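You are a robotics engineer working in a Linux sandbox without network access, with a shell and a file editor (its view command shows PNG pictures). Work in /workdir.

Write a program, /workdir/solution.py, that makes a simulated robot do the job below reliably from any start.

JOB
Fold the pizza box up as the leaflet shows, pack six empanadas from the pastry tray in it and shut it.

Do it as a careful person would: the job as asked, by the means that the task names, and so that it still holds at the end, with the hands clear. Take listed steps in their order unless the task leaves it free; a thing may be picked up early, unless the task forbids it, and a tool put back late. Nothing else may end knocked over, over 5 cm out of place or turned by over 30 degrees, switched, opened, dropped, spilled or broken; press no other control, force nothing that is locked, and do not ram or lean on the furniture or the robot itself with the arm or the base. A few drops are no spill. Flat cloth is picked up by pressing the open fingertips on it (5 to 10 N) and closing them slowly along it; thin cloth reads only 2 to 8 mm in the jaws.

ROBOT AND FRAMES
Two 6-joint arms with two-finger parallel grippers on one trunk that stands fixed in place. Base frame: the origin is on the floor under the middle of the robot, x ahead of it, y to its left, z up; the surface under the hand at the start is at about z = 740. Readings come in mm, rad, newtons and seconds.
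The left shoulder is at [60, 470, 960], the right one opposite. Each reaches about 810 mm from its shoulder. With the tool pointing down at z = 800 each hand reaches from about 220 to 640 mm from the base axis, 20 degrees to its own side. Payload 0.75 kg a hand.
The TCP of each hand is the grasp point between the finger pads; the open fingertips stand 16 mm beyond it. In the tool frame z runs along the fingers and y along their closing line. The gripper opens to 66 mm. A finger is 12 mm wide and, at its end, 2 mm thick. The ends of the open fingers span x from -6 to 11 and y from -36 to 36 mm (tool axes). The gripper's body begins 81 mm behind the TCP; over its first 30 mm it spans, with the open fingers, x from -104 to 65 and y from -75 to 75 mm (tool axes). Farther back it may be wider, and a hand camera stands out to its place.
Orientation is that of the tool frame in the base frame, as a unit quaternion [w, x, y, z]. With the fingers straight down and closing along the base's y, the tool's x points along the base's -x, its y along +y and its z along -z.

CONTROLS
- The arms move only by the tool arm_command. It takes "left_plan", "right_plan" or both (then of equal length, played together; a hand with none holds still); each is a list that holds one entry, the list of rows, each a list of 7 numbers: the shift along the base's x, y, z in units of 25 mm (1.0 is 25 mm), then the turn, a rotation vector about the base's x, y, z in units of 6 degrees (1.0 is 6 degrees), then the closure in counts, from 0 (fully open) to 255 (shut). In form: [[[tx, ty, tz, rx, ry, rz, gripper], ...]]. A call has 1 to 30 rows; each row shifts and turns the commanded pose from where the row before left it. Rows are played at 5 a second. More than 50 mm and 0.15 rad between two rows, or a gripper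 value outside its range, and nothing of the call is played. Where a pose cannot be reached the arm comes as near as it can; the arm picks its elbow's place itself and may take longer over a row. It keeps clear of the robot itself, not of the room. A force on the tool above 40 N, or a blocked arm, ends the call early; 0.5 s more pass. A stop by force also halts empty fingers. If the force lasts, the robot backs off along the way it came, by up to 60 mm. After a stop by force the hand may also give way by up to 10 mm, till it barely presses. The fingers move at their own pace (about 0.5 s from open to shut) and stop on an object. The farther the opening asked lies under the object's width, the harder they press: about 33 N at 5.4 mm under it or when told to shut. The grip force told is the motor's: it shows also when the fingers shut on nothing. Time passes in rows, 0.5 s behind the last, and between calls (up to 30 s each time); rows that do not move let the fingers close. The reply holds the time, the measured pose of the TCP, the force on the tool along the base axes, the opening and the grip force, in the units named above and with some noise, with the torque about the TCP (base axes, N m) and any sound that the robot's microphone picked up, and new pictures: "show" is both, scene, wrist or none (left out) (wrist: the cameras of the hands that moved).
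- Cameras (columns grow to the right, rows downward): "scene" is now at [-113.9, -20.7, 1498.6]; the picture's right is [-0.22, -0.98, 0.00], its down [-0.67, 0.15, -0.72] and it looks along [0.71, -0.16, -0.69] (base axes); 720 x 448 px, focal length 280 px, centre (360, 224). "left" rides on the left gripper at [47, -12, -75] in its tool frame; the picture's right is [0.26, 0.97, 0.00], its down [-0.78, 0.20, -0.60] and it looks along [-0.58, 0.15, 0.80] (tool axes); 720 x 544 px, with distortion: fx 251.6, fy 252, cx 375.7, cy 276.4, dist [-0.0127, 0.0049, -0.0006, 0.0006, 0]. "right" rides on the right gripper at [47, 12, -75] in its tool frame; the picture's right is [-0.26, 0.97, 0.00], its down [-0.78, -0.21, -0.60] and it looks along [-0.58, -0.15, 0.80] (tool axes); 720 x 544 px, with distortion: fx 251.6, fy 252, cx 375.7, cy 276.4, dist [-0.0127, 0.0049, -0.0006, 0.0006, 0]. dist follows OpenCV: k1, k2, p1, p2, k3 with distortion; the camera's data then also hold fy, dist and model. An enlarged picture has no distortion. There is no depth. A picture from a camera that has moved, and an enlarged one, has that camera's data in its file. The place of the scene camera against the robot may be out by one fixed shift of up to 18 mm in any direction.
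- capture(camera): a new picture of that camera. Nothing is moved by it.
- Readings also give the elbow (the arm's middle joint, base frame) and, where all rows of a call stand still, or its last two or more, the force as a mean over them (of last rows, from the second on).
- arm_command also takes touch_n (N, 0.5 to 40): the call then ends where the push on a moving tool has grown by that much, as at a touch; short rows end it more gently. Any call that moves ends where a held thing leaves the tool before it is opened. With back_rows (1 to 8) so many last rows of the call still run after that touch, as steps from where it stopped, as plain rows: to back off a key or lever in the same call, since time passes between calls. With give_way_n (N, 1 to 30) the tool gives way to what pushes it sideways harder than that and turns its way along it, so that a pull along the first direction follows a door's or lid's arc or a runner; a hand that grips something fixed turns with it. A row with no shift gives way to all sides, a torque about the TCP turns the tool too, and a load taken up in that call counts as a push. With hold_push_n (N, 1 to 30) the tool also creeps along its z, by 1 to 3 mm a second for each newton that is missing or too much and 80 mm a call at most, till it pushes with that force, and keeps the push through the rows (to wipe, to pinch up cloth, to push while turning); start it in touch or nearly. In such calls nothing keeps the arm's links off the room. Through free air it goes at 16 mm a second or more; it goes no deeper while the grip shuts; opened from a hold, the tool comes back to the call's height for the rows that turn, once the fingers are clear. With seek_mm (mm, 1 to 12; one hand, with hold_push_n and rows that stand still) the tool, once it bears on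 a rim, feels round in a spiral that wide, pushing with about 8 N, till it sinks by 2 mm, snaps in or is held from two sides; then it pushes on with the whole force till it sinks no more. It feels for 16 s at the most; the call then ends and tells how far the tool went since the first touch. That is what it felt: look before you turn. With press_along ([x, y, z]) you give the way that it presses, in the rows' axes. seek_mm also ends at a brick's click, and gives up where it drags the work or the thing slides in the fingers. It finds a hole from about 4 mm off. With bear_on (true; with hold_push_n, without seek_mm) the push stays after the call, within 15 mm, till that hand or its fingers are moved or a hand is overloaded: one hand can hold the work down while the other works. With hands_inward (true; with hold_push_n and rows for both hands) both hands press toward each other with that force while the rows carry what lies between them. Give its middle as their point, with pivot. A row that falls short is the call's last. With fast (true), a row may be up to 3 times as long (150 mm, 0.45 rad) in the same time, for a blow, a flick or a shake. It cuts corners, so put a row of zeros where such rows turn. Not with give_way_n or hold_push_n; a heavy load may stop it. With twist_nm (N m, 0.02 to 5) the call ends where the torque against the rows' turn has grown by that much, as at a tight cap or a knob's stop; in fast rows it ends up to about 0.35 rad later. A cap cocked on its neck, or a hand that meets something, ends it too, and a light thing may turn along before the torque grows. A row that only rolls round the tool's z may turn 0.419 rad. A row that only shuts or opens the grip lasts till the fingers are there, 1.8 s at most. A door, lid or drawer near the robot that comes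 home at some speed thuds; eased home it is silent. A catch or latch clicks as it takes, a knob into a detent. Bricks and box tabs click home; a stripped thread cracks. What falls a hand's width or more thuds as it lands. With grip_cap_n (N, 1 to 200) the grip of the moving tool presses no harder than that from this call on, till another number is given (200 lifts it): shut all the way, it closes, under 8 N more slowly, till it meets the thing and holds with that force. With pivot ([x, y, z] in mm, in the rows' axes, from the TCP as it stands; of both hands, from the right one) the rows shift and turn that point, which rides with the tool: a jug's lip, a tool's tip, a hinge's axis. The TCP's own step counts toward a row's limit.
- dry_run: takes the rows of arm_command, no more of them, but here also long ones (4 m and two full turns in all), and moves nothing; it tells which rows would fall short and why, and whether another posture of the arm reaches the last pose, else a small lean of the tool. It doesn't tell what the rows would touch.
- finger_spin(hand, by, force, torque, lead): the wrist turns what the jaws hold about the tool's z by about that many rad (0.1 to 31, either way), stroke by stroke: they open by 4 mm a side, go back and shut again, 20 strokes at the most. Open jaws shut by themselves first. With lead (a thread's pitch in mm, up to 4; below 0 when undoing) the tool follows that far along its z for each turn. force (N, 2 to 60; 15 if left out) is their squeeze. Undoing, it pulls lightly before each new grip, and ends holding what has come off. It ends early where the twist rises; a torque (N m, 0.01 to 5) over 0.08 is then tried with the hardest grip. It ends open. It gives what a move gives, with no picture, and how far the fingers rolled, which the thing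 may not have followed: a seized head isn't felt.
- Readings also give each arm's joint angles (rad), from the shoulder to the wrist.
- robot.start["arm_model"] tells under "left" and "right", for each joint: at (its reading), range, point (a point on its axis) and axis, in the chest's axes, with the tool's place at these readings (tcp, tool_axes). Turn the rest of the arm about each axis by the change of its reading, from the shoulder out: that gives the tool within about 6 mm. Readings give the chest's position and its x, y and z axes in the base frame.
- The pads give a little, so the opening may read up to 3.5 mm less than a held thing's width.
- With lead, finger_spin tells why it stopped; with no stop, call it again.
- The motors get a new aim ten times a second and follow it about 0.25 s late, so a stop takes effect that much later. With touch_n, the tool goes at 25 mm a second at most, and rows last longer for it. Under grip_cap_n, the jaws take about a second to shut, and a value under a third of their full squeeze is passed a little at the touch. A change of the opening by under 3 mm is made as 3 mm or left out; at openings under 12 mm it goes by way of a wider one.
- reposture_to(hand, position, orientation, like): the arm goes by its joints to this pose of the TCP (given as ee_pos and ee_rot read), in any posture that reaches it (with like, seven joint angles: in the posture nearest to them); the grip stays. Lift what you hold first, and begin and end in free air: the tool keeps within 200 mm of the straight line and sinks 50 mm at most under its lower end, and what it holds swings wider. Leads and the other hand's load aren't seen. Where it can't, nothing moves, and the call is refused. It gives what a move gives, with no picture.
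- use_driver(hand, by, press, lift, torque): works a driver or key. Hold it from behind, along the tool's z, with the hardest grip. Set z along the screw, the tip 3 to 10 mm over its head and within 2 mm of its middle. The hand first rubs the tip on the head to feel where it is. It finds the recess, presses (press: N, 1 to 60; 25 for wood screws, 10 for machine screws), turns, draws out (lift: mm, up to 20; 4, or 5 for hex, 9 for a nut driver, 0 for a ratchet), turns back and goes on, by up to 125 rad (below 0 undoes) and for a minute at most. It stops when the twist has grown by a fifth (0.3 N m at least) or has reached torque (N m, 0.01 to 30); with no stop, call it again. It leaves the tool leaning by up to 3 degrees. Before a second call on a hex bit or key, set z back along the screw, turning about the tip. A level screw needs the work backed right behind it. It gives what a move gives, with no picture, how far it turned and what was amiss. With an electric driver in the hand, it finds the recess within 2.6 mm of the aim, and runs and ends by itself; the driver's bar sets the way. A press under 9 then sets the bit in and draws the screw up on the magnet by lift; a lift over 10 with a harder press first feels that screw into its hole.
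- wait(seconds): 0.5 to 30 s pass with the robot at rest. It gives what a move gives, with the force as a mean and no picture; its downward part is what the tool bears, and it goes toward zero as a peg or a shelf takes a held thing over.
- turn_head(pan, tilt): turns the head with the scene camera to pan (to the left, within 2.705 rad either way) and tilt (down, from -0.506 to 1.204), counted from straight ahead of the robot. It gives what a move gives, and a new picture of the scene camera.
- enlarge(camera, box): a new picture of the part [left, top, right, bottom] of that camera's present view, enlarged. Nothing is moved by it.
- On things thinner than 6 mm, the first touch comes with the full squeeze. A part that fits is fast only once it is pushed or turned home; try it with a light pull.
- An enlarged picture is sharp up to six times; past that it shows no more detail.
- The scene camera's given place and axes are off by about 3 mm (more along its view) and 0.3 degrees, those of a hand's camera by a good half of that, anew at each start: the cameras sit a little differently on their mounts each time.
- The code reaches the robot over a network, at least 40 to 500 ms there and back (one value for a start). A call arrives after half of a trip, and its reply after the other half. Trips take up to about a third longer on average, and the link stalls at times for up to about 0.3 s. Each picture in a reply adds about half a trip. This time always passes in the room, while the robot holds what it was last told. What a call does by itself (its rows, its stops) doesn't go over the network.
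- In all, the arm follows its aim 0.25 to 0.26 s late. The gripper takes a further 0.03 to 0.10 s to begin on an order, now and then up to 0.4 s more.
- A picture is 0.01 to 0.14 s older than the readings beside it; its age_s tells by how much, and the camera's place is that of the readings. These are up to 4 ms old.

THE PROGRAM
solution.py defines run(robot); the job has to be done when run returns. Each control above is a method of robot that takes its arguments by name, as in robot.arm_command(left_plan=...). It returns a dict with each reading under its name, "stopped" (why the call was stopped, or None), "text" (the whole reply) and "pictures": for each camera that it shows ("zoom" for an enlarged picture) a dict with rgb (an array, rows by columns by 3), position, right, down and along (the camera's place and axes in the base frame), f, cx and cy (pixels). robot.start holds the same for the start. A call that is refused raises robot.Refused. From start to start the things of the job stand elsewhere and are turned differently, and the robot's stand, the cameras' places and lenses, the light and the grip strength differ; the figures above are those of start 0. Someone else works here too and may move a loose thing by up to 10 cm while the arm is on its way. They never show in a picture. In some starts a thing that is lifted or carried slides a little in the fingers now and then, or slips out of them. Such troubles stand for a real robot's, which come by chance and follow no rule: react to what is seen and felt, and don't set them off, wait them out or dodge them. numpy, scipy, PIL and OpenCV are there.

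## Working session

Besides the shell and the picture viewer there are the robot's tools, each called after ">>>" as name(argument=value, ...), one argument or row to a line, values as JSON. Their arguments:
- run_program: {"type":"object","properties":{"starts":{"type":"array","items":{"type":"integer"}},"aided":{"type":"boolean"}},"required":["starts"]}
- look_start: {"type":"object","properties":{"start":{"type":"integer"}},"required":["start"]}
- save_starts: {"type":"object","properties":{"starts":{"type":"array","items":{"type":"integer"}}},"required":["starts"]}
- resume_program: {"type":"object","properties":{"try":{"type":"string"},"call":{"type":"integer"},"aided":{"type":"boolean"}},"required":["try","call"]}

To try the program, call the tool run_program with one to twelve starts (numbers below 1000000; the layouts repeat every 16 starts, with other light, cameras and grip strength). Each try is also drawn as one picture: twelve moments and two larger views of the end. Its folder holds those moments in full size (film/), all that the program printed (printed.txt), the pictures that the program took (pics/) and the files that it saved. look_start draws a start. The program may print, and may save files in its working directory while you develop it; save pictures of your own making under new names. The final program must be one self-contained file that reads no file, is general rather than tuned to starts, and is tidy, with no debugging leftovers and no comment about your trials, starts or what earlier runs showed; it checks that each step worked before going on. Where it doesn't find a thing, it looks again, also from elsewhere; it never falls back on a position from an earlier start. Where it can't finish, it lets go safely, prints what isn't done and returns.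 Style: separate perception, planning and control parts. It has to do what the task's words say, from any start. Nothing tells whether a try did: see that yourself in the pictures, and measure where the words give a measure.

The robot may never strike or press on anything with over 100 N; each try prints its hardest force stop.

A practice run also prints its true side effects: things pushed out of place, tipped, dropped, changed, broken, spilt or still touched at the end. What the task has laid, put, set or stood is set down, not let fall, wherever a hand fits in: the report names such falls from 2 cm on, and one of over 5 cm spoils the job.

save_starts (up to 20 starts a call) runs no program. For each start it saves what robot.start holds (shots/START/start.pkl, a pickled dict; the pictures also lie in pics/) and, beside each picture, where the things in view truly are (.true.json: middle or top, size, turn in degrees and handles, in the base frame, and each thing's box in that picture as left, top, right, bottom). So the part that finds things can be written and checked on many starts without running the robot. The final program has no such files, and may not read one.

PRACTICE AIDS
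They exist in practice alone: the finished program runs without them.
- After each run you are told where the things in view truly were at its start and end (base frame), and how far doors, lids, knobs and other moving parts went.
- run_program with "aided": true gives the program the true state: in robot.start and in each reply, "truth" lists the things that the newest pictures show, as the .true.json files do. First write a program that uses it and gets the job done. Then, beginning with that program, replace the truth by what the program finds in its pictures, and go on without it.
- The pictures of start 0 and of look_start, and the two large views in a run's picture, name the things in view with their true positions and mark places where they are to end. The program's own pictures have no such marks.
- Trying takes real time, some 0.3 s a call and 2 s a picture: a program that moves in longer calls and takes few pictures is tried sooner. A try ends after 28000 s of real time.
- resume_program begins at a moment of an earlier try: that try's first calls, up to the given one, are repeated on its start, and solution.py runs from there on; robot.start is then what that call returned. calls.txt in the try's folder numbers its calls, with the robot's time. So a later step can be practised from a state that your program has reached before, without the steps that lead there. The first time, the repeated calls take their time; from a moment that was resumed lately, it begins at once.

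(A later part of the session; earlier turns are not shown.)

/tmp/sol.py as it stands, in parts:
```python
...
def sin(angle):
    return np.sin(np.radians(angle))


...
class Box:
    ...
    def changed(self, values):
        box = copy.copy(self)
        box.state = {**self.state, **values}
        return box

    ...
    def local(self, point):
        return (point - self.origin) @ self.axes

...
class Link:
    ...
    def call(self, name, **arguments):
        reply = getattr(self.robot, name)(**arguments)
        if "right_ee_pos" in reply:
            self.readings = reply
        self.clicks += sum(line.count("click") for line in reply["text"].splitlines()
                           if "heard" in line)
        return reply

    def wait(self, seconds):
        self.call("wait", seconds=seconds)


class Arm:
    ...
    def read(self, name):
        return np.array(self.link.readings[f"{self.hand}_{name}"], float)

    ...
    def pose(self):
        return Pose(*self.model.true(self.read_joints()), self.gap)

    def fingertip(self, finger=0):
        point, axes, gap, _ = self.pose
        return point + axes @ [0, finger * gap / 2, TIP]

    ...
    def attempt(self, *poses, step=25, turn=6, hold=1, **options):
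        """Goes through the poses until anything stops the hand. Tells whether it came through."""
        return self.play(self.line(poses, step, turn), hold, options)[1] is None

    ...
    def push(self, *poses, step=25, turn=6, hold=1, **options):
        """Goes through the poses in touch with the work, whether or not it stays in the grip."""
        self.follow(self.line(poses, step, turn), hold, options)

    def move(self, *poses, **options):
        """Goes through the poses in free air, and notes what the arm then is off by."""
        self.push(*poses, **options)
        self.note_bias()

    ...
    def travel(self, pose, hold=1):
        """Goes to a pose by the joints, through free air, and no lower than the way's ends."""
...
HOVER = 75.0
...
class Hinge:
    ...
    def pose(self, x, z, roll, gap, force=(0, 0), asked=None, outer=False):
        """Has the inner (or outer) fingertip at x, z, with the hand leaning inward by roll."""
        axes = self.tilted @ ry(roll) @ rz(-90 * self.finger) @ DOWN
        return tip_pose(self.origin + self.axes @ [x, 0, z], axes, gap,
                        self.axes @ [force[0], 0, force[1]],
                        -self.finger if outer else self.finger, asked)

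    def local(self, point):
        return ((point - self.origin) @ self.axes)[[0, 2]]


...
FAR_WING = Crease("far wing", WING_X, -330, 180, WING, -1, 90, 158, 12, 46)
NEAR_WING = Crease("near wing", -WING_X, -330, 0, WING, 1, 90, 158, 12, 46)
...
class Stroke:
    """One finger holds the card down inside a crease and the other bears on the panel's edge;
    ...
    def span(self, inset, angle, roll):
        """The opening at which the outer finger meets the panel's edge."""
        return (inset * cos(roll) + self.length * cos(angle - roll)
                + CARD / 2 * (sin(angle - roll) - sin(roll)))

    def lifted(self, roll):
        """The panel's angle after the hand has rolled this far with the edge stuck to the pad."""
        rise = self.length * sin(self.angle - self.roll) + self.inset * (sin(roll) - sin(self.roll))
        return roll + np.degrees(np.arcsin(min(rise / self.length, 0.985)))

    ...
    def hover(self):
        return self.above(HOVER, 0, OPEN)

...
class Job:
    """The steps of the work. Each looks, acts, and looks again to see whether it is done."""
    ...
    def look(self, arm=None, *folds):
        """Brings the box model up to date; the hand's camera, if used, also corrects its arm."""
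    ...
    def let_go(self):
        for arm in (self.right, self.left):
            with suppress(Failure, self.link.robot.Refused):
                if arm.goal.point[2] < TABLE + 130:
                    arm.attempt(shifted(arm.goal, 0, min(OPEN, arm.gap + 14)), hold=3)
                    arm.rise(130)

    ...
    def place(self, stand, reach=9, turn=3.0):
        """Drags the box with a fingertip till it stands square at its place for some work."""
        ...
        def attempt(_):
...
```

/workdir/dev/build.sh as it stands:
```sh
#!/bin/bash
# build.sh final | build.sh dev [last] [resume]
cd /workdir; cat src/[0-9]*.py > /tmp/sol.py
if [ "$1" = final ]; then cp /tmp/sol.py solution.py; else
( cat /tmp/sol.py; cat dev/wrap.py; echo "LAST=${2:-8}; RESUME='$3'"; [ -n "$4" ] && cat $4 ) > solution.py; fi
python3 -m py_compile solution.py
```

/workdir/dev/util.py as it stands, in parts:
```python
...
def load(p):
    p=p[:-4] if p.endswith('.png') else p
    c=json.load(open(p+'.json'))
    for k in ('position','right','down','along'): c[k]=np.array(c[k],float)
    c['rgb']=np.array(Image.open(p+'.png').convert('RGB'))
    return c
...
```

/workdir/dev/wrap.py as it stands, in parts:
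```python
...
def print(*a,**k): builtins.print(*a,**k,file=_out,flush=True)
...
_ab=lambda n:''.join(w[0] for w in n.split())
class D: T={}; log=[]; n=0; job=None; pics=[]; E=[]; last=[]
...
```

```bash
cd /workdir; grep -h "^T \|Trace\|Error" runs/068*/out.txt | cut -c1-230
```

```text
T fs  i4 r-2.8 N12 x-0.4 g53 dz-2.4: 7.7(3.6,52,9) 11.0(4.0,52,11) 13.0(4.1,52,10) 15.1(3.9,52,10) 0.2(-12.5,45,0)  rest 0.2 #75
T fs  i4 r-1.8 N12 x2.6 g55 dz-1.7: 7.4(3.3,55,10) 10.7(3.7,55,10) 12.9(4.0,55,9) 15.1(4.0,54,10) 1.0(-11.3,47,0)  rest 1.0 #91
T fs  i1.5 r-2.4 N16 x1.1 g51 dz-1.9: 8.0(4.0,51,16) 11.0(4.1,51,15) 13.0(4.3,51,16) 15.4(4.5,51,14) 17.2(4.5,50,14) 20.4(4.7,50,14) 5.5(-14.4,47,0) STOP rest 5.5 #109
T fw  i4 r-2.8 N12 x2.4 g47 dz-1.9: 8.4(4.2,46,10) 11.8(4.6,46,10) 0.0(-8.9,40,0)  rest 0.0 #126
T fw  i4 r-1.8 N12 x-0.8 g44 dz-1.1: 1.2(-2.5,35,2) 1.2(-5.1,35,1) 1.2(-7.1,35,0) 1.2(-9.1,35,0) 1.2(-10.9,35,0) 1.2(-14.1,34,0) 1.2(-18.2,34,0) 1.2(-23.3,34,0) 1.2(-28.4,34,0) 1.2(-34.4,33,0)  rest 1.2 #155
T fw  i1.5 r-2.4 N16 x1.5 g43 dz-1.7: 8.2(4.1,43,16) 11.2(4.3,43,15) 13.3(4.5,43,15) 15.7(4.6,43,14) 16.8(3.9,43,14) 2.5(-13.2,35,0)  rest 2.5 #172
T nw  i4 r-2.8 N12 x-2.6 g42 dz-1.8: 7.0(2.9,41,10) 0.2(-6.7,38,0)  rest 0.2 #188
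T nw  i4 r-1.8 N12 x-3.1 g40 dz-0.9: 0.0(-4.1,33,1)  rest 0.1 #200
T nw  i1.5 r-2.4 N16 x-1.7 g40 dz-1.4: 0.7(-3.3,31,1)  rest 0.7 #212
T fs  i4 r-2.8 N12 x0.0 g52 dz-2.1: 7.6(3.3,52,9) 10.7(3.5,52,10) 13.1(3.7,52,10) 14.9(3.5,52,9) 0.1(-12.5,44,0)  rest 0.1 #57
T fs  i4 r-1.8 N12 x2.3 g55 dz-2.2: 7.2(3.7,55,10) 10.7(4.1,55,10) 12.9(4.2,55,10) 13.8(3.5,55,10) 0.0(-12.2,48,0)  rest 0.1 #79
T fs  i1.5 r-2.4 N16 x-0.1 g50 dz-1.9: 6.8(3.1,50,15) 10.0(3.3,50,15) 12.1(3.4,50,14) 14.1(3.4,50,14) 15.8(3.3,49,14) 18.7(3.0,49,14) 2.9(-16.7,41,0)  rest 2.9 #97
T fw  i4 r-2.8 N12 x0.4 g47 dz-1.8: 8.4(4.1,47,10) 12.0(4.6,47,9) 0.0(-9.1,44,0)  rest 0.1 #114
T fw  i4 r-1.8 N12 x2.5 g47 dz-1.4: 7.4(3.3,47,9) 10.7(3.8,47,9) 0.0(-8.4,38,0)  rest 0.1 #128
T fw  i1.5 r-2.4 N16 x0.4 g42 dz-1.3: 7.2(2.6,42,15) 10.4(2.8,42,15) 12.5(2.9,42,15) 14.3(3.0,42,15) 0.1(-13.2,33,0)  rest 0.1 #152
T nw  i4 r-2.8 N12 x-1.0 g42 dz-2.3: 7.1(3.4,42,10) 10.1(3.5,41,10) 0.1(-8.5,34,0)  rest 0.1 #169
T nw  i4 r-1.8 N12 x-0.9 g42 dz-1.2: 0.0(-3.9,35,1)  rest 0.1 #181
T nw  i1.5 r-2.4 N16 x-1.8 g39 dz-1.7: 5.8(2.5,38,16) 8.8(2.4,38,15) 0.2(-8.3,31,0)  rest 0.2 #195
T fs  i4 r-2.8 N12 x0.5 g53 dz-2.0: 7.4(3.3,52,11) 10.8(3.7,52,10) 13.1(3.9,52,10) 0.1(-10.8,48,0)  rest 0.1 #61
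T fs  i4 r-1.8 N12 x1.2 g53 dz-1.3: 6.5(2.5,53,10) 0.3(-6.3,45,1)  rest 0.3 #74
T fs  i1.5 r-2.4 N16 x0.5 g50 dz-1.9: 6.8(2.9,50,16) 9.9(2.9,50,16) 12.1(3.1,50,16) 14.2(3.2,50,15) 16.3(3.2,50,15) 1.8(-13.8,43,0)  rest 1.8 #91
T fw  i4 r-2.8 N12 x-0.4 g43 dz-2.1: 7.5(3.6,43,11) 10.9(3.8,43,10) 0.0(-8.6,34,0)  rest 0.1 #114
T fw  i4 r-1.8 N12 x1.7 g45 dz-0.9: 1.2(-2.6,36,0) 1.2(-5.6,36,0) 1.2(-7.7,36,0) 1.2(-9.3,36,0) 1.2(-11.5,36,0) 1.2(-14.2,36,0) 1.2(-18.4,36,0) 1.2(-23.3,35,0) 1.2(-28.4,35,0) 1.2(-34.2,35,0)  rest 1.2 #135
T fw  i1.5 r-2.4 N16 x1.2 g43 dz-1.8: 8.2(4.3,43,16) 11.4(4.6,43,16) 13.8(4.6,43,16) 14.8(3.8,43,16) 0.0(-12.4,33,0)  rest 0.1 #151
T nw  i4 r-2.8 N12 x-0.7 g44 dz-2.2: 7.5(3.6,44,11) 0.1(-6.5,40,0)  rest 0.1 #167
T nw  i4 r-1.8 N12 x-0.9 g43 dz-1.0: 0.4(-3.6,36,1)  rest 0.4 #179
T nw  i1.5 r-2.4 N16 x-1.1 g40 dz-1.6: 6.5(2.7,40,16) 9.0(2.0,38,16) 0.0(-9.0,32,0)  rest 0.1 #193
```

```bash
cd /workdir; cat dev/x5.py | cut -c1-240; python3 - <<'EOF'
import pickle,glob
for run in ['runs/063_start4','runs/063_start13']:
    L=pickle.load(open(run+'/log.pkl','rb'))
    s=[];last=None
    for i,(n,k,r,p) in enumerate(L):
        for t in r.get('truth',[]):
            if t['name']=='pizza box left lid wing':
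                if last is None or abs(t['now']-last)>.25: s.append(f"{r.get('time_s',0) or 0:.0f}#{i}:{t['now']}"); last=t['now']
    print(run,' '.join(s))
EOF
```

```text
def trial(job,crease,N,P,r1,tilt=0):
    arm=job.right; st=Stroke(job.box.changed({crease.panel:0.0}),crease,100); h=st.hinge; st.PUSH=P; r0=st.roll
    arm.travel(st.above(HOVER)); arm.move(st.above(14))
    arm.push(st.above(3),st.above(-0.5),st.above(-0.5,push=9),step=4)
    x,st.level=h.local(arm.fingertip(h.finger)); st.inset=min(x,st.inset+1)
    ok=arm.attempt(st.above(0,push=st.PUSH),st.grip(),hold=4,grip_cap_n=N); n0=arm.read('finger_force'); g0=arm.gap
    x2,_=h.local(arm.fingertip(h.finger)); dx=x2-st.inset; st.inset=min(st.inset,x2+1)
    R=lambda:np.degrees(np.arcsin((arm.pose.axes[:,2]@h.axes[:,0])*-1))
    ra=R(); za=h.local(arm.fingertip(-h.finger))[1]-h.local(arm.fingertip(h.finger))[1]
    poses=[st.folding(st.lifted(r),r,9) for r in np.linspace(r0,r1,int((r1-r0)/3.7)+2)[1:]]; t0=job.link.readings['time_s']
    if ok: ok=arm.attempt(*poses,hold=0,show='wrist')
    S=[]; zb=h.local(arm.fingertip(-h.finger))[1]-h.local(arm.fingertip(h.finger))[1]; F=arm.read('force')@h.axes
    for i in range(6):
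        S.append(f"{D.log[-1][2].get('time_s',np.nan)-t0:.1f}:{D.T[crease.panel]*np.pi/180*crease.length:.1f}")
        if D.T[crease.panel]<1 or i==5: break
        job.link.wait(.5 if i<3 else 2); t=job.link.readings['time_s']; job.link.call('capture',camera='right'); D.log[-1][2].setdefault('time_s',t)
    print('T',f"{_ab(crease.panel):3} N{N} P{P} r{r1} dx{dx:.1f} roll{ra:.1f},{R():.1f} dz{za:.1f} lift{zb-za:.1f} g{g0:.1f},{arm.gap:.1f} n{n0:.0f},{arm.read('finger_force'):.0f} F{F[0]:.0f},{F[2]:.0f}",*S,'' if ok else 'STOP')
    arm.attempt(st.above(0,r1,66,10),st.above(10,0,66),hold=0,grip_cap_n=200); arm.move(st.hover(),hold=1)
    job.look(arm)
def expt(job):
    for c,stand in ((FAR_WING,'lid'),(LID_FLAP,'lid')):
        job.place(stand,14,5); job.right.travel(Stroke(job.box,c,70).hover(),hold=2); job.look(job.right)
        for a in ((8,21,1),(16,21,1),(25,28,1),(8,21,4),(16,21,4),(25,28,4),(16,21,8),(25,28,8)):
            try: trial(job,c,*a)
            except Blocked as e: print('BL',e); job.let_go(); job.look()
Job.steps=lambda self:[('survey',self.survey),('x',lambda:expt(self))]
runs/063_start4 21#4:0.0 127#58:0.3 128#59:5.8 139#70:0.6 148#77:1.2 149#78:6.2 159#89:0.5 168#96:1.4 169#97:6.5 170#98:6.8 179#108:0.5 189#116:10.3 190#117:11.0 199#127:0.0 208#134:1.0 209#135:10.3 220#146:0.0 229#153:0.6 230#154:10.9 240#165:0.0 262#181:0.8 263#182:15.0 274#193:2.4
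runs/063_start13 22#4:0.0 158#66:5.3 170#77:0.6 181#85:6.5 194#96:0.4 205#104:5.8 213#111:4.8 218#115:0.8 226#121:-0.0 229#123:10.3 242#134:0.0 252#141:0.4 253#142:9.7 265#153:0.0 276#160:0.5 277#161:10.2 278#162:11.1 289#172:0.0 299#179:0.5 301#180:0.0
```

```bash
cd /workdir; cat > dev/x11.py <<'EOF'

def trial(job,crease,inset,N,push,waits):
    arm=job.right; st=Stroke(job.box.changed({crease.panel:0.0}),crease,100); h=st.hinge; st.inset=inset; st.gap=min(66,st.span(st.inset,0,-3)+4); r0=st.roll=-np.degrees(3.0/(st.gap-4))
    A=lambda r,up,p=0,asked=None:h.pose(st.inset,st.level+up,r,st.gap,(0,-p),asked)
    arm.travel(A(r0,HOVER)); arm.move(A(r0,14)); arm.push(A(r0,3),A(r0,-.5),A(r0,-.5,9),step=4)
    x,st.level=h.local(arm.fingertip(h.finger)); s0=f"x{x-st.inset:.1f}"; st.inset=x; S=[]
    zi=lambda:h.local(arm.fingertip(h.finger))[1]; zo=lambda:h.local(arm.fingertip(-h.finger))[1]
    def P(r,sq=9):
        gp=st.span(st.inset,st.lifted(r),r); return h.pose(st.inset,st.level,r,gp,(0,-push),gp-sq)
    ok=arm.attempt(A(r0,0,push),P(r0,6),hold=4,grip_cap_n=8); st.inset=min(st.inset,arm.gap-crease.length+1); s0+=f" g{arm.gap:.0f} dz{zo()-zi():.1f}"; za=zo()-zi()
    if ok: ok=arm.attempt(P(-1),P(1),hold=0)
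    if ok and N!=8: ok=arm.attempt(P(1),hold=2,grip_cap_n=N)
    top=0; r=next(r for r in np.arange(0,19,.1) if st.lifted(r)>11.5); slope=1/(st.lifted(9)-st.lifted(8))
    if ok: ok=arm.attempt(P(4),hold=0)
    for i in range(12):
        if not ok: break
        ok=arm.attempt(P(r),hold=0,show='wrist'); T=D.T[crease.panel]; top=max(top,T)
        S.append(f"{T:.1f}({sin(T)*crease.length-(zo()-zi()-za):.1f},{arm.gap:.0f},{arm.read('finger_force'):.0f})")
        if T<top-4 or T<3 or T>22: break
        if T>12.3 and waits: job.link.wait(waits); job.link.call('capture',camera='right'); S[-1]+=f">{D.T[crease.panel]:.1f}"
        r+=slope*(1 if T>11 else 12.5-T)
    s=f"{_ab(crease.panel):3} i{inset} N{N} P{push} w{waits} {s0}: {' '.join(S)} {'' if ok else 'STOP'}"
    with suppress(Blocked): arm.push(h.pose(st.inset,st.level,r*.6,60,(0,-5)),h.pose(st.inset,st.level+10,r*.3,66),hold=0,grip_cap_n=200)
    arm.move(st.hover(),hold=2,grip_cap_n=200)
    m=job.look(arm,{crease.panel:np.arange(-3,80,3.0)}); print('T',s,'rest',round(D.T.get(crease.panel),1),f'#{D.n}')
def expt(job):
    for i,(c,stand) in enumerate(((FAR_WING,'lid'),(NEAR_WING,'lid'))):
        for j,a in enumerate(((6,16,21,20),(8,22,24,0),(8,20,23,10))):
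            job.place(stand,18,6); job.right.travel(Stroke(job.box,c,70).hover(),hold=2)
            if j==0: job.look(job.right)
            try: trial(job,c,*a)
            except Blocked as e: print('BL',e); job.let_go(); job.look()
            if D.T[c.panel]>3: break
Job.steps=lambda self:[('survey',self.survey),('x',lambda:expt(self))]
EOF
bash dev/build.sh dev 1 '' dev/x11.py
```

```text
(no output)
```

>>> run_program(
  starts=[5,6,0],
  aided=true,
)

```text
start 5: the program ran to its end; ended at 509 s after 165 calls; force stops 0; side effects: none; picture: runs/069_start5/film.png
truly, at the start (base frame, mm): pizza box middle [397.0, -354.0, 741.0], turned 180.0 degrees; empanada middle [448.0, -16.0, 758.0], turned -89.0 degrees; pizza box inside top [397.0, -356.0, 743.0], turned 180.0 degrees; empanada middle [531.0, -18.0, 758.0], turned -96.0 degrees; empanada middle [368.0, 103.0, 758.0], turned -88.0 degrees; empanada middle [365.0, -13.0, 758.0], turned -95.0 degrees; empanada middle [534.0, 98.0, 758.0], turned -90.0 degrees; empanada middle [451.0, 100.0, 758.0], turned -94.0 degrees; pizza box front wall middle [397.0, -218.0, 741.0], turned to -0.0 degrees (shut 90.0, open 0.0); pizza box wall top middle [397.0, -190.0, 741.0], turned to -0.0 degrees (shut 90.0, open 0.0); pizza box inner wall middle [397.0, -163.0, 741.0], turned to 0.0 degrees (shut 90.0, open 0.0); pizza box right front ear middle [246.0, -216.0, 741.0], turned to 0.0 degrees (shut 90.0, open 0.0); pizza box right side middle [245.0, -354.0, 741.0], turned to 0.0 degrees (shut 90.0, open 0.0); pizza box left front ear middle [548.0, -217.0, 741.0], turned to 0.0 degrees (shut 90.0, open 0.0); pizza box left side middle [548.0, -354.0, 741.0], turned to 0.0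 degrees (shut 90.0, open 0.0); pastry tray middle [450.0, 42.0, 746.0], turned -92.0 degrees
truly, at the end (base frame, mm): pizza box middle [419.0, -344.0, 742.0], turned -179.0 degrees; empanada middle [448.0, -16.0, 758.0], turned -89.0 degrees; pizza box inside top [419.0, -346.0, 743.0], turned -179.0 degrees; empanada middle [531.0, -18.0, 758.0], turned -96.0 degrees; empanada middle [368.0, 103.0, 758.0], turned -88.0 degrees; empanada middle [365.0, -13.0, 758.0], turned -95.0 degrees; empanada middle [534.0, 98.0, 758.0], turned -90.0 degrees; empanada middle [451.0, 100.0, 758.0], turned -94.0 degrees; pizza box right lid wing middle [280.0, -616.0, 743.0], turned to 4.6 degrees (shut 90.0, open 0.0); pizza box lid middle [422.0, -611.0, 741.0], turned to 0.0 degrees (shut 90.0, open 0.0); pizza box lid flap middle [423.0, -738.0, 742.0], turned to 0.1 degrees (shut 90.0, open 0.0); pizza box right back ear middle [269.0, -482.0, 742.0], turned to 0.0 degrees (shut 90.0, open 0.0); pizza box back wall middle [420.0, -480.0, 742.0], turned to -0.0 degrees (shut 90.0, open 0.0); pizza box left lid wing middle [563.0, -613.0, 743.0], turned to 4.4 degrees (shut 90.0, open 0.0); pizza box right side middle [268.0, -346.0, 742.0], turned to 0.0 degrees (shut 90.0, open 0.0); pizza box left back ear middle [571.0, -478.0, 742.0], turned to 0.0 degrees (shut 90.0, open 0.0)
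truly, parts that move: pizza box front wall turns from 90 (shut) to 0 (open) degrees: -0 at the start, -0 to -0 on the way, -0 at the end; pizza box wall top turns from 90 (shut) to 0 (open) degrees: -0 at the start, -0 to -0 on the way, -0 at the end; pizza box inner wall turns from 90 (shut) to 0 (open) degrees: 0 at the start, 0 to 0 on the way, 0 at the end; pizza box right front ear turns from 90 (shut) to 0 (open) degrees: 0 at the start, 0 to 0 on the way, 0 at the end; pizza box right side turns from 90 (shut) to 0 (open) degrees: 0 at the start, 0 to 0 on the way, 0 at the end; pizza box left front ear turns from 90 (shut) to 0 (open) degrees: 0 at the start, 0 to 0 on the way, 0 at the end; pizza box left side turns from 90 (shut) to 0 (open) degrees: 0 at the start, 0 to 0 on the way, 0 at the end; pizza box lid turns from 90 (shut) to 0 (open) degrees: 0 at the start, 0 to 0.1 on the way, 0 at the end

start 6: the program ran to its end; ended at 399 s after 172 calls; force stops 0; side effects: none; picture: runs/069_start6/film.png
truly, at the start (base frame, mm): pizza box middle [403.0, -372.0, 741.0], turned -178.0 degrees; empanada middle [327.0, -11.0, 758.0], turned -92.0 degrees; pizza box inside top [403.0, -374.0, 743.0], turned -178.0 degrees; empanada middle [421.0, 96.0, 758.0], turned -93.0 degrees; empanada middle [256.0, 112.0, 758.0], turned -91.0 degrees; empanada middle [410.0, -19.0, 758.0], turned -99.0 degrees; empanada middle [338.0, 104.0, 758.0], turned -97.0 degrees; empanada middle [245.0, -3.0, 758.0], turned -98.0 degrees; pastry tray middle [333.0, 46.0, 746.0], turned -95.0 degrees; pizza box front wall middle [398.0, -236.0, 741.0], turned to -0.0 degrees (shut 90.0, open 0.0); pizza box wall top middle [397.0, -208.0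, 741.0], turned to -0.0 degrees (shut 90.0, open 0.0); pizza box inner wall middle [396.0, -181.0, 741.0], turned to 0.0 degrees (shut 90.0, open 0.0); pizza box right side middle [251.0, -378.0, 741.0], turned to 0.0 degrees (shut 90.0, open 0.0); pizza box left side middle [554.0, -367.0, 741.0], turned to 0.0 degrees (shut 90.0, open 0.0); pizza box back wall middle [407.0, -508.0, 741.0], turned to -0.0 degrees (shut 90.0, open 0.0); pizza box right front ear middle [247.0, -240.0, 741.0], turned to 0.0 degrees (shut 90.0, open 0.0)
truly, at the end (base frame, mm): pizza box middle [423.0, -329.0, 742.0], turned -177.0 degrees; empanada middle [327.0, -11.0, 758.0], turned -92.0 degrees; pizza box inside top [423.0, -331.0, 743.0], turned -177.0 degrees; empanada middle [421.0, 96.0, 758.0], turned -93.0 degrees; empanada middle [256.0, 112.0, 758.0], turned -91.0 degrees; empanada middle [410.0, -19.0, 758.0], turned -99.0 degrees; empanada middle [338.0, 104.0, 758.0], turned -97.0 degrees; empanada middle [245.0, -3.0, 758.0], turned -98.0 degrees; pizza box right lid wing middle [296.0, -607.0, 742.0], turned to 0.1 degrees (shut 90.0, open 0.0); pizza box lid flap middle [443.0, -723.0, 742.0], turned to 0.2 degrees (shut 90.0, open 0.0); pizza box lid middle [437.0, -596.0, 741.0], turned to 0.0 degrees (shut 90.0, open 0.0); pizza box right back ear middle [279.0, -473.0, 742.0], turned to 0.1 degrees (shut 90.0, open 0.0); pizza box back wall middle [430.0, -465.0, 742.0], turned to -0.0 degrees (shut 90.0, open 0.0); pizza box left lid wing middle [578.0, -592.0, 742.0], turned to 0.1 degrees (shut 90.0, open 0.0); pizza box right side middle [272.0, -337.0, 742.0], turned to 0.0 degrees (shut 90.0, open 0.0); pizza box left back ear middle [581.0, -457.0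, 742.0], turned to 0.1 degrees (shut 90.0, open 0.0)
truly, parts that move: pizza box front wall turns from 90 (shut) to 0 (open) degrees: -0 at the start, -0 to -0 on the way, 0 at the end; pizza box wall top turns from 90 (shut) to 0 (open) degrees: -0 at the start, -0 to -0 on the way, -0 at the end; pizza box inner wall turns from 90 (shut) to 0 (open) degrees: 0 at the start, 0 to 0 on the way, 0 at the end; pizza box right side turns from 90 (shut) to 0 (open) degrees: 0 at the start, 0 to 0 on the way, 0 at the end; pizza box left side turns from 90 (shut) to 0 (open) degrees: 0 at the start, 0 to 0 on the way, 0 at the end; pizza box back wall turns from 90 (shut) to 0 (open) degrees: -0 at the start, -0.1 to -0 on the way, -0 at the end; pizza box right front ear turns from 90 (shut) to 0 (open) degrees: 0 at the start, 0 to 0 on the way, 0 at the end; pizza box left front ear turns from 90 (shut) to 0 (open) degrees: 0 at the start, 0 to 0 on the way, 0 at the end

start 0: the program ran to its end; ended at 380 s after 151 calls; force stops 0; side effects: none; picture: runs/069_start0/film.png
truly, at the start (base frame, mm): pizza box middle [445.0, -273.0, 741.0], turned -159.0 degrees; empanada middle [450.0, 221.0, 758.0], turned -95.0 degrees; pizza box inside top [445.0, -274.0, 743.0], turned -159.0 degrees; empanada middle [360.0, 110.0, 758.0], turned -96.0 degrees; empanada middle [443.0, 105.0, 758.0], turned -90.0 degrees; empanada middle [367.0, 226.0, 758.0], turned -89.0 degrees; empanada middle [526.0, 100.0, 758.0], turned -97.0 degrees; empanada middle [533.0, 216.0, 758.0], turned -91.0 degrees; pastry tray middle [447.0, 163.0, 746.0], turned -93.0 degrees; pizza box right front ear middle [254.0, -200.0, 741.0], turned to 0.0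 degrees (shut 90.0, open 0.0); pizza box inner wall middle [375.0, -95.0, 741.0], turned to 0.0 degrees (shut 90.0, open 0.0); pizza box wall top middle [385.0, -120.0, 741.0], turned to -0.0 degrees (shut 90.0, open 0.0); pizza box front wall middle [395.0, -146.0, 741.0], turned to -0.0 degrees (shut 90.0, open 0.0); pizza box right side middle [304.0, -328.0, 741.0], turned to 0.0 degrees (shut 90.0, open 0.0); pizza box left front ear middle [535.0, -90.0, 741.0], turned to 0.0 degrees (shut 90.0, open 0.0)
truly, at the end (base frame, mm): pizza box middle [433.0, -318.0, 742.0], turned 180.0 degrees; empanada middle [450.0, 221.0, 758.0], turned -95.0 degrees; pizza box inside top [433.0, -320.0, 743.0], turned 180.0 degrees; empanada middle [360.0, 110.0, 758.0], turned -96.0 degrees; empanada middle [443.0, 105.0, 758.0], turned -90.0 degrees; empanada middle [367.0, 226.0, 758.0], turned -89.0 degrees; empanada middle [526.0, 100.0, 758.0], turned -97.0 degrees; empanada middle [533.0, 216.0, 758.0], turned -91.0 degrees; pizza box right lid wing middle [292.0, -588.0, 742.0], turned to 0.1 degrees (shut 90.0, open 0.0); pizza box lid flap middle [433.0, -712.0, 742.0], turned to 0.1 degrees (shut 90.0, open 0.0); pizza box lid middle [433.0, -585.0, 741.0], turned to 0.0 degrees (shut 90.0, open 0.0); pizza box right back ear middle [282.0, -453.0, 742.0], turned to 0.0 degrees (shut 90.0, open 0.0); pizza box back wall middle [433.0, -454.0, 742.0], turned to -0.0 degrees (shut 90.0, open 0.0); pizza box left lid wing middle [575.0, -589.0, 743.0], turned to 3.3 degrees (shut 90.0, open 0.0); pizza box right side middle [282.0, -318.0, 742.0], turned to 0.0 degrees (shut 90.0, open 0.0); pizza box left back ear middle [584.0, -454.0, 742.0], turned to 0.1 degrees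 (shut 90.0, open 0.0)
truly, parts that move: pizza box right front ear turns from 90 (shut) to 0 (open) degrees: 0 at the start, 0 to 0 on the way, 0 at the end; pizza box inner wall turns from 90 (shut) to 0 (open) degrees: 0 at the start, 0 to 0 on the way, 0 at the end; pizza box wall top turns from 90 (shut) to 0 (open) degrees: -0 at the start, -0 to -0 on the way, -0 at the end; pizza box front wall turns from 90 (shut) to 0 (open) degrees: -0 at the start, -0 to -0 on the way, -0 at the end; pizza box right side turns from 90 (shut) to 0 (open) degrees: 0 at the start, 0 to 0 on the way, 0 at the end; pizza box left front ear turns from 90 (shut) to 0 (open) degrees: 0 at the start, 0 to 0 on the way, 0 at the end; pizza box right lid wing turns from 90 (shut) to 0 (open) degrees: 0 at the start, 0 to 13.5 on the way, 0.1 at the end; pizza box right back ear turns from 90 (shut) to 0 (open) degrees: 0 at the start, 0 to 0 on the way, 0 at the end
```

```bash
cd /workdir; grep -h "^T \|Trace\|Error" runs/069*/out.txt | cut -c1-330
```

```text
T fw  i6 N16 P21 w20 x0.9 g43 dz-2.6: 10.9(0.1,42,16) 12.2(0.1,42,16) 13.4(0.1,42,15)>13.3 14.2(-0.0,42,14)>14.1 15.1(-0.1,42,16)>14.9 15.7(-0.2,41,15)>15.8 16.3(-0.3,41,13)>14.9 3.5(-8.3,35,0)  rest 3.3 #89
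T nw  i6 N16 P21 w20 x-0.7 g44 dz-2.7: 11.3(0.2,44,15) 12.0(0.0,44,15) 12.7(-0.3,44,15)>12.6 0.0(-9.1,40,0)  rest 0.1 #110
T nw  i8 N22 P24 w0 x-1.5 g45 dz-2.5: 11.3(0.2,42,16) 11.9(0.1,42,16) 12.5(0.1,42,16) 13.5(0.1,42,16) 0.0(-9.1,37,0)  rest 0.1 #127
T nw  i8 N20 P23 w10 x-0.4 g45 dz-2.4: 10.4(-0.3,42,16) 12.1(-0.3,42,16) 12.8(-0.3,42,16)>12.8 13.5(-0.3,42,15)>13.4 0.0(-9.3,37,0)  rest 0.1 #148
T fw  i6 N16 P21 w20 x-1.3 g44 dz-2.1: 11.3(0.5,43,15) 12.4(0.4,43,15)>12.4 13.0(0.3,43,14)>13.0 13.6(0.3,43,15)>13.7 14.4(0.2,42,15)>14.6 14.7(-0.3,42,14)>14.8 15.4(-0.3,42,15)>15.4 16.1(-0.4,42,14)>16.1 16.9(-0.4,41,14)>4.4 4.4(-8.0,35,0)  rest 4.4 #85
T nw  i6 N16 P21 w20 x-1.7 g43 dz-2.7: 11.0(0.1,43,15) 12.7(0.1,42,14)>12.6 13.2(-0.0,42,14)>13.3 14.0(-0.2,42,15)>14.1 0.0(-9.6,36,0)  rest 0.1 #111
T nw  i8 N22 P24 w0 x-2.7 g45 dz-2.4: 11.5(0.2,44,19) 12.4(0.1,44,19) 0.0(-8.0,36,0)  rest 0.1 #126
T nw  i8 N20 P23 w10 x-1.2 g45 dz-2.6: 11.3(0.3,44,18) 12.1(0.2,44,18) 12.8(0.2,42,16)>12.7 13.8(0.1,42,15)>13.8 14.3(0.0,42,15)>14.3 15.1(-0.3,42,14)>15.1 15.6(-0.2,42,13)>15.6 16.4(-0.3,42,14)>16.5 17.2(-0.4,41,13)>17.1 4.6(-8.4,36,0)  rest 4.6 #162
T fw  i6 N16 P21 w20 x0.2 g46 dz-2.4: 11.1(0.2,45,16) 12.3(0.2,45,16) 13.3(0.3,45,16)>13.3 13.7(0.1,45,15)>13.7 14.3(-0.3,44,14)>0.0 0.0(-9.2,37,0)  rest 0.0 #71
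T fw  i8 N22 P24 w0 x0.3 g48 dz-2.6: 10.0(-0.3,45,14) 12.5(-0.2,44,13) 13.4(-0.2,44,13) 14.0(-0.6,44,13) 0.0(-9.8,39,0)  rest 0.1 #88
T fw  i8 N20 P23 w10 x-0.6 g46 dz-2.5: 9.4(-0.2,40,4) 0.1(-8.0,37,0)  rest 0.1 #110
T nw  i6 N16 P21 w20 x-2.9 g43 dz-2.4: 11.8(0.3,43,15) 12.8(0.3,43,16)>12.8 13.8(0.1,42,15)>13.7 13.7(-0.3,42,15)>13.6 0.0(-9.3,35,0)  rest 0.1 #136
T nw  i8 N22 P24 w0 x-1.1 g46 dz-2.5: 10.9(0.1,43,13) 12.1(-0.0,43,13) 0.0(-8.4,38,0)  rest 0.1 #151
T nw  i8 N20 P23 w10 x-1.5 g45 dz-2.6: 11.0(0.1,42,14) 12.3(0.1,41,14) 12.9(-0.1,41,14)>12.9 0.1(-9.4,40,0)  rest 0.1 #169
```

```bash
cd /workdir; for r in 064 065; do echo == $r; for d in runs/${r}_*; do echo $d; grep -h "^T " $d/out.txt | awk '{printf "%s:%s:", $3,$2; for(i=1;i<=NF;i++) if($i=="rest") printf "%s ", $(i+1)}'; echo; done; done; head -3 dev/x6.py | cut -c1-400; grep -h "^T . f  \|^T . wt" runs/06[45]*/out.txt | cut -c1-200 | head -16
```

```text
== 064
runs/064_start13
fs:B:12.4 ns:C:7.6 wt:D:4.9 fw:A:0.1 fw:B:0.1 fw:C:0.1 nw:B:0.1 nw:C:0.1 nw:D:0.3 f:C:18.6 
runs/064_start4
fs:C:7.4 ns:D:0.1 ns:A:0.0 ns:B:0.1 wt:A:3.4 fw:B:0.1 fw:C:0.1 fw:D:0.1 nw:C:0.2 nw:D:0.1 nw:A:0.1 f:D:0.0 f:A:0.0 f:B:0.0 
runs/064_start5
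fs:B:0.1 fs:C:11.9 ns:C:0.0 ns:D:0.0 ns:A:0.1 wt:D:5.0 fw:A:0.1 fw:B:0.1 fw:C:0.1 nw:B:0.1 nw:C:0.1 nw:D:0.2 f:C:0.8 f:D:15.5 
runs/064_start6
fs:A:0.1 fs:B:0.1 fs:C:0.0 ns:B:0.1 ns:C:12.1 wt:C:3.7 fw:D:0.1 fw:A:0.0 fw:B:0.1 nw:A:0.0 nw:B:0.2 nw:C:0.1 f:B:0.0 f:C:18.4 
runs/064_start9
fs:C:12.8 ns:D:0.0 ns:A:0.1 ns:B:0.2 wt:A:3.3 fw:B:0.1 fw:C:0.1 fw:D:0.0 nw:C:0.1 nw:D:0.3 nw:A:0.3 f:D:0.0 f:A:0.0 f:B:0.1 
== 065
runs/065_start13
fs:F:0.6 fs:G:0.0 fs:E:0.0 ns:G:0.0 ns:E:0.0 ns:F:0.0 wt:E:6.7 fw:F:15.3 nw:G:0.1 nw:E:0.1 nw:F:0.1 f:E:31.8 
runs/065_start4
fs:F:0.6 fs:G:2.1 fs:E:10.3 ns:G:1.1 ns:E:0.4 ns:F:0.3 wt:E:5.1 fw:F:1.0 fw:G:23.2 nw:G:1.2 nw:E:10.4 f:E:22.5 
runs/065_start5
fs:E:0.7 fs:F:1.0 fs:G:2.7 ns:F:1.0 ns:G:0.3 ns:E:0.5 wt:G:3.9 wt:E:7.0 fw:E:0.1 fw:F:0.3 fw:G:0.3 nw:F:0.4 nw:G:0.1 nw:E:0.1 f:G:19.2 
runs/065_start6
fs:F:1.1 fs:G:0.0 fs:E:0.1 ns:G:1.3 ns:E:0.8 ns:F:0.6 wt:E:3.2 wt:F:6.1 fw:F:0.1 fw:G:0.1 fw:E:0.1 nw:G:0.7 nw:E:0.1 nw:F:0.1 f:E:17.8 
runs/065_start9
fs:G:0.7 fs:E:0.0 fs:F:0.1 ns:E:0.1 ns:F:0.1 ns:G:1.1 wt:F:3.0 wt:G:5.7 fw:G:0.1 fw:E:0.1 fw:F:0.1 nw:E:0.1 nw:F:0.1 nw:G:0.1 f:F:17.0 

VAR=[dict(n='A',calls=9,rows=2,lat=0,shut=1),dict(n='B',calls=1,rows=30,lat=0,shut=1),dict(n='C',calls=1,rows=15,lat=6,shut=1),dict(n='D',calls=5,rows=2,lat=0,shut=0)]
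def trial(job,crease,v):
T D wt  x-1.0 dx-1.0 g60 n8 7/7 15/14 22/21 29/28 34/35 g54 n6 F-6,12 x-2.9 z0.8  rest 4.9 #118
T C f   x-1.1 dx-1.3 g61 n9 46/45 g55 n8 F-8,17 x-0.3 z0.6  rest 18.6 #203
T A wt  x-1.0 dx-0.8 g60 n9 4/4 8/8 12/12 16/16 21/19 25/23 29/27 32/31 34/35 g54 n6 F-9,13 x-3.6 z1.3  rest 3.4 #129
T D f   x0.2 dx-2.2 g62 n9 9/9 0/18 g52 n0 F-1,24 x-1.6 z-0.6  rest 0.0 #214
T A f   x-1.1 dx-0.2 g61 n8 5/5 11/10 14/15 0/20 g38 n0 F2,16 x-4.5 z-0.3  rest 0.0 #226
T B f   x-1.4 dx-1.7 g60 n9 0/44 g0 n21 F-2,3 x-17.8 z0.2  rest 0.0 #235
T D wt  x0.3 dx0.0 g61 n8 8/7 15/14 22/21 30/29 35/36 g56 n6 F-6,15 x-1.3 z1.5  rest 5.0 #126
T C f   x1.7 dx-2.4 g62 n9 1/46 g25 n0 F1,13 x-2.8 z-0.5  rest 0.8 #227
T D f   x-0.4 dx0.2 g62 n8 10/9 19/18 29/28 36/37 40/46 g49 n6 F-4,13 x-2.7 z0.3  rest 15.5 #240
T C wt  x1.0 dx-4.5 g58 n8 35/34 g56 n8 F-8,19 x-0.2 z-0.2  rest 3.7 #135
T B f   x0.1 dx-3.4 g60 n8 0/44 g0 n0 F0,7 x-20.1 z0.2  rest 0.0 #227
T C f   x-0.7 dx-0.7 g61 n8 46/46 g56 n7 F-7,20 x1.3 z1.0  rest 18.4 #236
T A wt  x0.1 dx-0.8 g60 n8 4/4 8/8 12/12 16/16 20/20 24/24 29/28 32/32 33/35 g53 n7 F-9,15 x-2.5 z0.9  rest 3.3 #137
T D f   x-0.6 dx-0.2 g61 n8 10/9 0/18 g52 n0 F2,20 x-0.3 z-0.1  rest 0.0 #227
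T A f   x1.6 dx-1.2 g63 n8 5/5 10/10 0/16 g49 n2 F4,22 x-2.4 z-0.7  rest 0.0 #238
T B f   x-0.7 dx-0.8 g62 n8 0/45 g0 n0 F-1,2 x-19.0 z0.7  rest 0.1 #247
```

```bash
cd /workdir; sed -n 3,24p dev/x6.py | cut -c1-260; grep -h "^T . [fn]s" runs/064*/out.txt | cut -c1-170; grep -h "^T C [fn]w" runs/064*/out.txt | cut -c1-170;  grep -h "^T . [fn][sw]" runs/065_start4/out.txt runs/065_start13/out.txt | cut -c1-170 | head -24
```

```text
def trial(job,crease,v):
    arm=job.right; st=Stroke(job.box.changed({crease.panel:0.0}),crease,100); h=st.hinge; r0=st.roll
    arm.travel(st.above(HOVER)); arm.move(st.above(14))
    arm.push(st.above(3),st.above(-0.5),st.above(-0.5,push=9),step=4)
    x,st.level=h.local(arm.fingertip(h.finger)); x0=x-st.inset; st.inset=min(x,st.inset+1)
    def P(r,sq):
        gap=st.span(st.inset,st.lifted(r),r); return h.pose(st.inset,st.level,r,gap,(v['lat'],-st.PUSH),0 if v['shut'] else gap-sq)
    ok=arm.attempt(st.above(0,push=st.PUSH),st.grip()) and arm.attempt(P(r0,9),hold=2,grip_cap_n=10) if 0 else arm.attempt(st.above(0,push=st.PUSH),st.grip(),P(r0,9),hold=3,grip_cap_n=10)
    n0=arm.read('finger_force'); g0=arm.gap
    x2,_=h.local(arm.fingertip(h.finger)); dx=x2-st.inset; st.inset=min(st.inset,x2+1)
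    rolls=np.linspace(r0,28,v['calls']*v['rows']+1)[1:].reshape(v['calls'],-1); S=[]
    for rr in rolls:
        if not ok: break
        ok=arm.attempt(*[P(r,9) for r in rr],hold=0,show='wrist'); F=arm.read('force')@h.axes; xx,zz=h.local(arm.fingertip(h.finger))
        T=D.T.get(crease.panel,np.nan)+(D.T['inner wall'] if crease is WALL_TOP else 0)
        S.append(f"{T:.0f}/{st.lifted(rr[-1]):.0f}"); last=f"g{arm.gap:.0f} n{arm.read('finger_force'):.0f} F{F[0]:.0f},{F[2]:.0f} x{xx-st.inset:.1f} z{zz-st.level:.1f}"
        if T<.5*st.lifted(rr[-1])-2: break
    s=f"{v['n']} {_ab(crease.panel):3} x{x0:.1f} dx{dx:.1f} g{g0:.0f} n{n0:.0f} {' '.join(S)} {last if S else ''} {'' if ok else 'STOP'}"
    with suppress(Blocked):
        arm.push(shifted(arm.goal,0,66)._replace(wrench=arm.goal.wrench),*st.release(st.lifted(rr[-1]),max(20,rr[-1]))[2:],hold=0,grip_cap_n=12)
    arm.move(st.hover(),hold=2,grip_cap_n=200)
    job.look(arm,{crease.panel:np.arange(-3,80,3.0)}); print('T',s,'rest',round(D.T.get(crease.panel),1),f'#{D.n}')
T B fs  x1.5 dx-2.3 g60 n10 12/38 g19 n0 F2,8 x-6.5 z1.0  rest 12.4 #70
T C ns  x-3.8 dx-1.8 g58 n9 8/36 g40 n0 F-4,11 x-1.9 z1.0  rest 7.6 #88
T C fs  x-0.3 dx-2.5 g56 n8 7/37 g19 n0 F2,16 x-4.1 z-0.7  rest 7.4 #64
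T D ns  x-0.8 dx-0.6 g62 n8 8/8 0/15 g52 n0 F3,16 x-2.4 z0.5  rest 0.1 #83
T A ns  x-3.1 dx-2.8 g58 n9 4/4 8/8 0/12 g46 n0 F2,13 x-5.8 z0.3  rest 0.0 #94
T B ns  x-1.3 dx-1.6 g60 n9 0/37 g0 n12 F-4,2 x-30.9 z6.5  rest 0.1 #103
T B fs  x1.4 dx-3.1 g59 n8 0/38 g0 n3 F-2,12 x-14.1 z-1.3  rest 0.1 #56
T C fs  x1.9 dx-6.3 g55 n8 34/36 g52 n9 F-11,20 x-0.1 z-0.9  rest 11.9 #65
T C ns  x-0.5 dx-4.5 g61 n3   STOP rest 0.0 #82
T D ns  x-0.4 dx-3.4 g59 n9 7/7 0/15 g50 n0 F3,14 x-3.4 z0.2  rest 0.0 #92
T A ns  x-0.2 dx-2.3 g60 n9 4/4 8/8 13/13 0/17 g44 n1 F2,17 x-4.7 z-0.0  rest 0.1 #104
T A fs  x-0.5 dx0.2 g60 n8 4/4 9/8 13/13 0/17 g48 n0 F1,19 x-0.6 z0.0  rest 0.1 #59
T B fs  x-0.1 dx-1.4 g60 n8 0/38 g0 n22 F0,11 x-14.1 z-0.3  rest 0.1 #68
T C fs  x0.0 dx0.2 g60 n9 0/38 g10 n0 F2,13 x-6.5 z0.8  rest 0.0 #77
T B ns  x-1.9 dx-2.7 g59 n9 0/36 g0 n3 F-3,3 x-29.1 z5.2  rest 0.1 #107
T C ns  x-4.7 dx-0.4 g56 n8 36/35 g54 n8 F-12,22 x0.6 z0.7  rest 12.1 #116
T C fs  x-0.5 dx-0.5 g60 n8 36/38 g56 n8 F-8,21 x2.8 z-0.1  rest 12.8 #64
T D ns  x-0.8 dx-2.7 g59 n8 7/7 0/15 g50 n1 F1,16 x-4.5 z0.1  rest 0.0 #83
T A ns  x-1.2 dx-2.0 g60 n8 4/4 8/8 12/12 0/17 g42 n0 F1,15 x-7.1 z0.6  rest 0.1 #95
T B ns  x-5.4 dx-1.4 g56 n8 0/35 g0 n0 F-4,2 x-28.4 z5.2  rest 0.2 #104
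T C fw  x2.0 dx-0.6 g63 n10 0/48 g23 n0 F0,18 x-1.7 z-1.0  rest 0.1 #158
T C nw  x-2.3 dx-3.3 g59 n10 0/44 g19 n0 F-4,6 x-10.6 z1.5  rest 0.1 #180
T C fw  x0.5 dx1.7 g61 n8 0/47 g20 n0 F2,22 x-1.8 z0.8  rest 0.1 #157
T C nw  x-2.2 dx-0.6 g59 n9 0/45 g19 n0 F-4,3 x-10.5 z0.8  rest 0.2 #180
T C fw  x-1.6 dx-3.2 g56 n9 0/44 g14 n0 F2,15 x-7.5 z0.9  rest 0.1 #165
T C nw  x0.0 dx-0.6 g56 n6 0/47 g16 n0 F-4,2 x-14.0 z2.5  rest 0.1 #199
T C nw  x-1.7 dx-2.0 g57 n6 0/45 g17 n0 F-3,1 x-13.4 z2.1  rest 0.1 #209
T C fw  x-1.1 dx-0.5 g60 n9 0/46 g16 n0 F1,18 x-4.1 z0.7  rest 0.1 #165
T C nw  x-1.5 dx-0.8 g60 n9 0/46 g19 n0 F-3,3 x-12.7 z0.8  rest 0.1 #194
T F fs  x-0.9 dx-1.2 [4 g59 n15 F-13,23 x4.3] [1 g48 n0 F-8,23 x9.9] /58  rest 0.6 mv12 #66
T G fs  x-0.1 dx-0.1 [5 g60 n12 F-13,17 x2.8] [2 g45 n0 F-5,18 x15.8] /59  rest 2.1 mv18 #78
T E fs  x0.2 dx-1.7 [5 g60 n12 F-13,25 x5.4] [10 g48 n0 F-9,23 x17.5] /58  rest 10.3 mv20 #90
T G ns  x-2.4 dx-0.9 [3 g56 n12 F-8,16 x3.0] [1 g46 n0 F-10,15 x15.5] /57  rest 1.1 mv19 #110
T E ns  x-2.9 dx-0.9 [5 g58 n12 F-10,18 x3.3] [0 g44 n0 F-9,17 x15.3] /56  rest 0.4 mv22 #122
T F ns  x-1.6 dx-0.2 [5 g60 n16 F-8,20 x3.0] [0 g48 n0 F-13,23 x7.5] /57  rest 0.3 mv14 #140
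T F fw  x0.3 dx0.2 [5 g61 n16 F-17,23 x4.0] [1 g38 n0 F-8,27 x9.1] /72  rest 1.0 mv7 #181
T G fw  x-0.4 dx-1.8 [6 g59 n12 F-8,17 x3.3] [23 g42 n0 F1,6 x16.0] /71 STOP rest 23.2 mv24 #192
T G nw  x-2.6 dx-1.8 [3 g51 n6 F-4,9 x0.9] [1 g40 n0 F-8,10 x15.7] /68  rest 1.2 mv22 #213
T E nw  x-1.2 dx-1.1 [6 g60 n12 F-8,15 x4.4] [10 g40 n0 F-10,14 x13.7] /71  rest 10.4 mv19 #225
T F fs  x2.4 dx-2.6 [4 g59 n16 F-12,22 x3.6] [1 g44 n0 F-8,22 x9.7] /58  rest 0.6 mv15 #66
T G fs  x0.4 dx-1.1 [4 g59 n12 F-12,19 x3.7] [0 g44 n0 F-8,19 x15.7] /59  rest 0.0 mv19 #78
T E fs  x1.0 dx-1.6 [4 g60 n13 F-9,22 x4.5] [0 g47 n0 F-10,23 x16.1] /59  rest 0.0 mv18 #102
T G ns  x-4.5 dx-1.6 [4 g55 n12 F-9,21 x3.4] [0 g45 n0 F-11,18 x14.4] /54  rest 0.0 mv13 #134
T E ns  x-2.2 dx-3.0  /55 STOP rest 0.0 mv2 #142
T F ns  x-2.6 dx-1.4  /56 STOP rest 0.0 mv2 #150
T F fw  x0.1 dx0.0 [5 g62 n16 F-12,22 x4.4] [15 g42 n0 F-10,20 x9.5] /72  rest 15.3 mv12 #191
T G nw  x-3.4 dx-2.4 [4 g51 n10 F-6,8 x0.4] [0 g38 n0 F-8,12 x14.4] /66  rest 0.1 mv21 #206
T E nw  x-3.1 dx-1.5 [5 g58 n13 F-11,20 x2.1] [0 g40 n0 F-14,18 x13.7] /68  rest 0.1 mv13 #218
T F nw  x-2.4 dx-0.8 [5 g58 n16 F-12,26 x5.2] [0 g41 n0 F-12,21 x9.6] /69  rest 0.1 mv10 #230
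```

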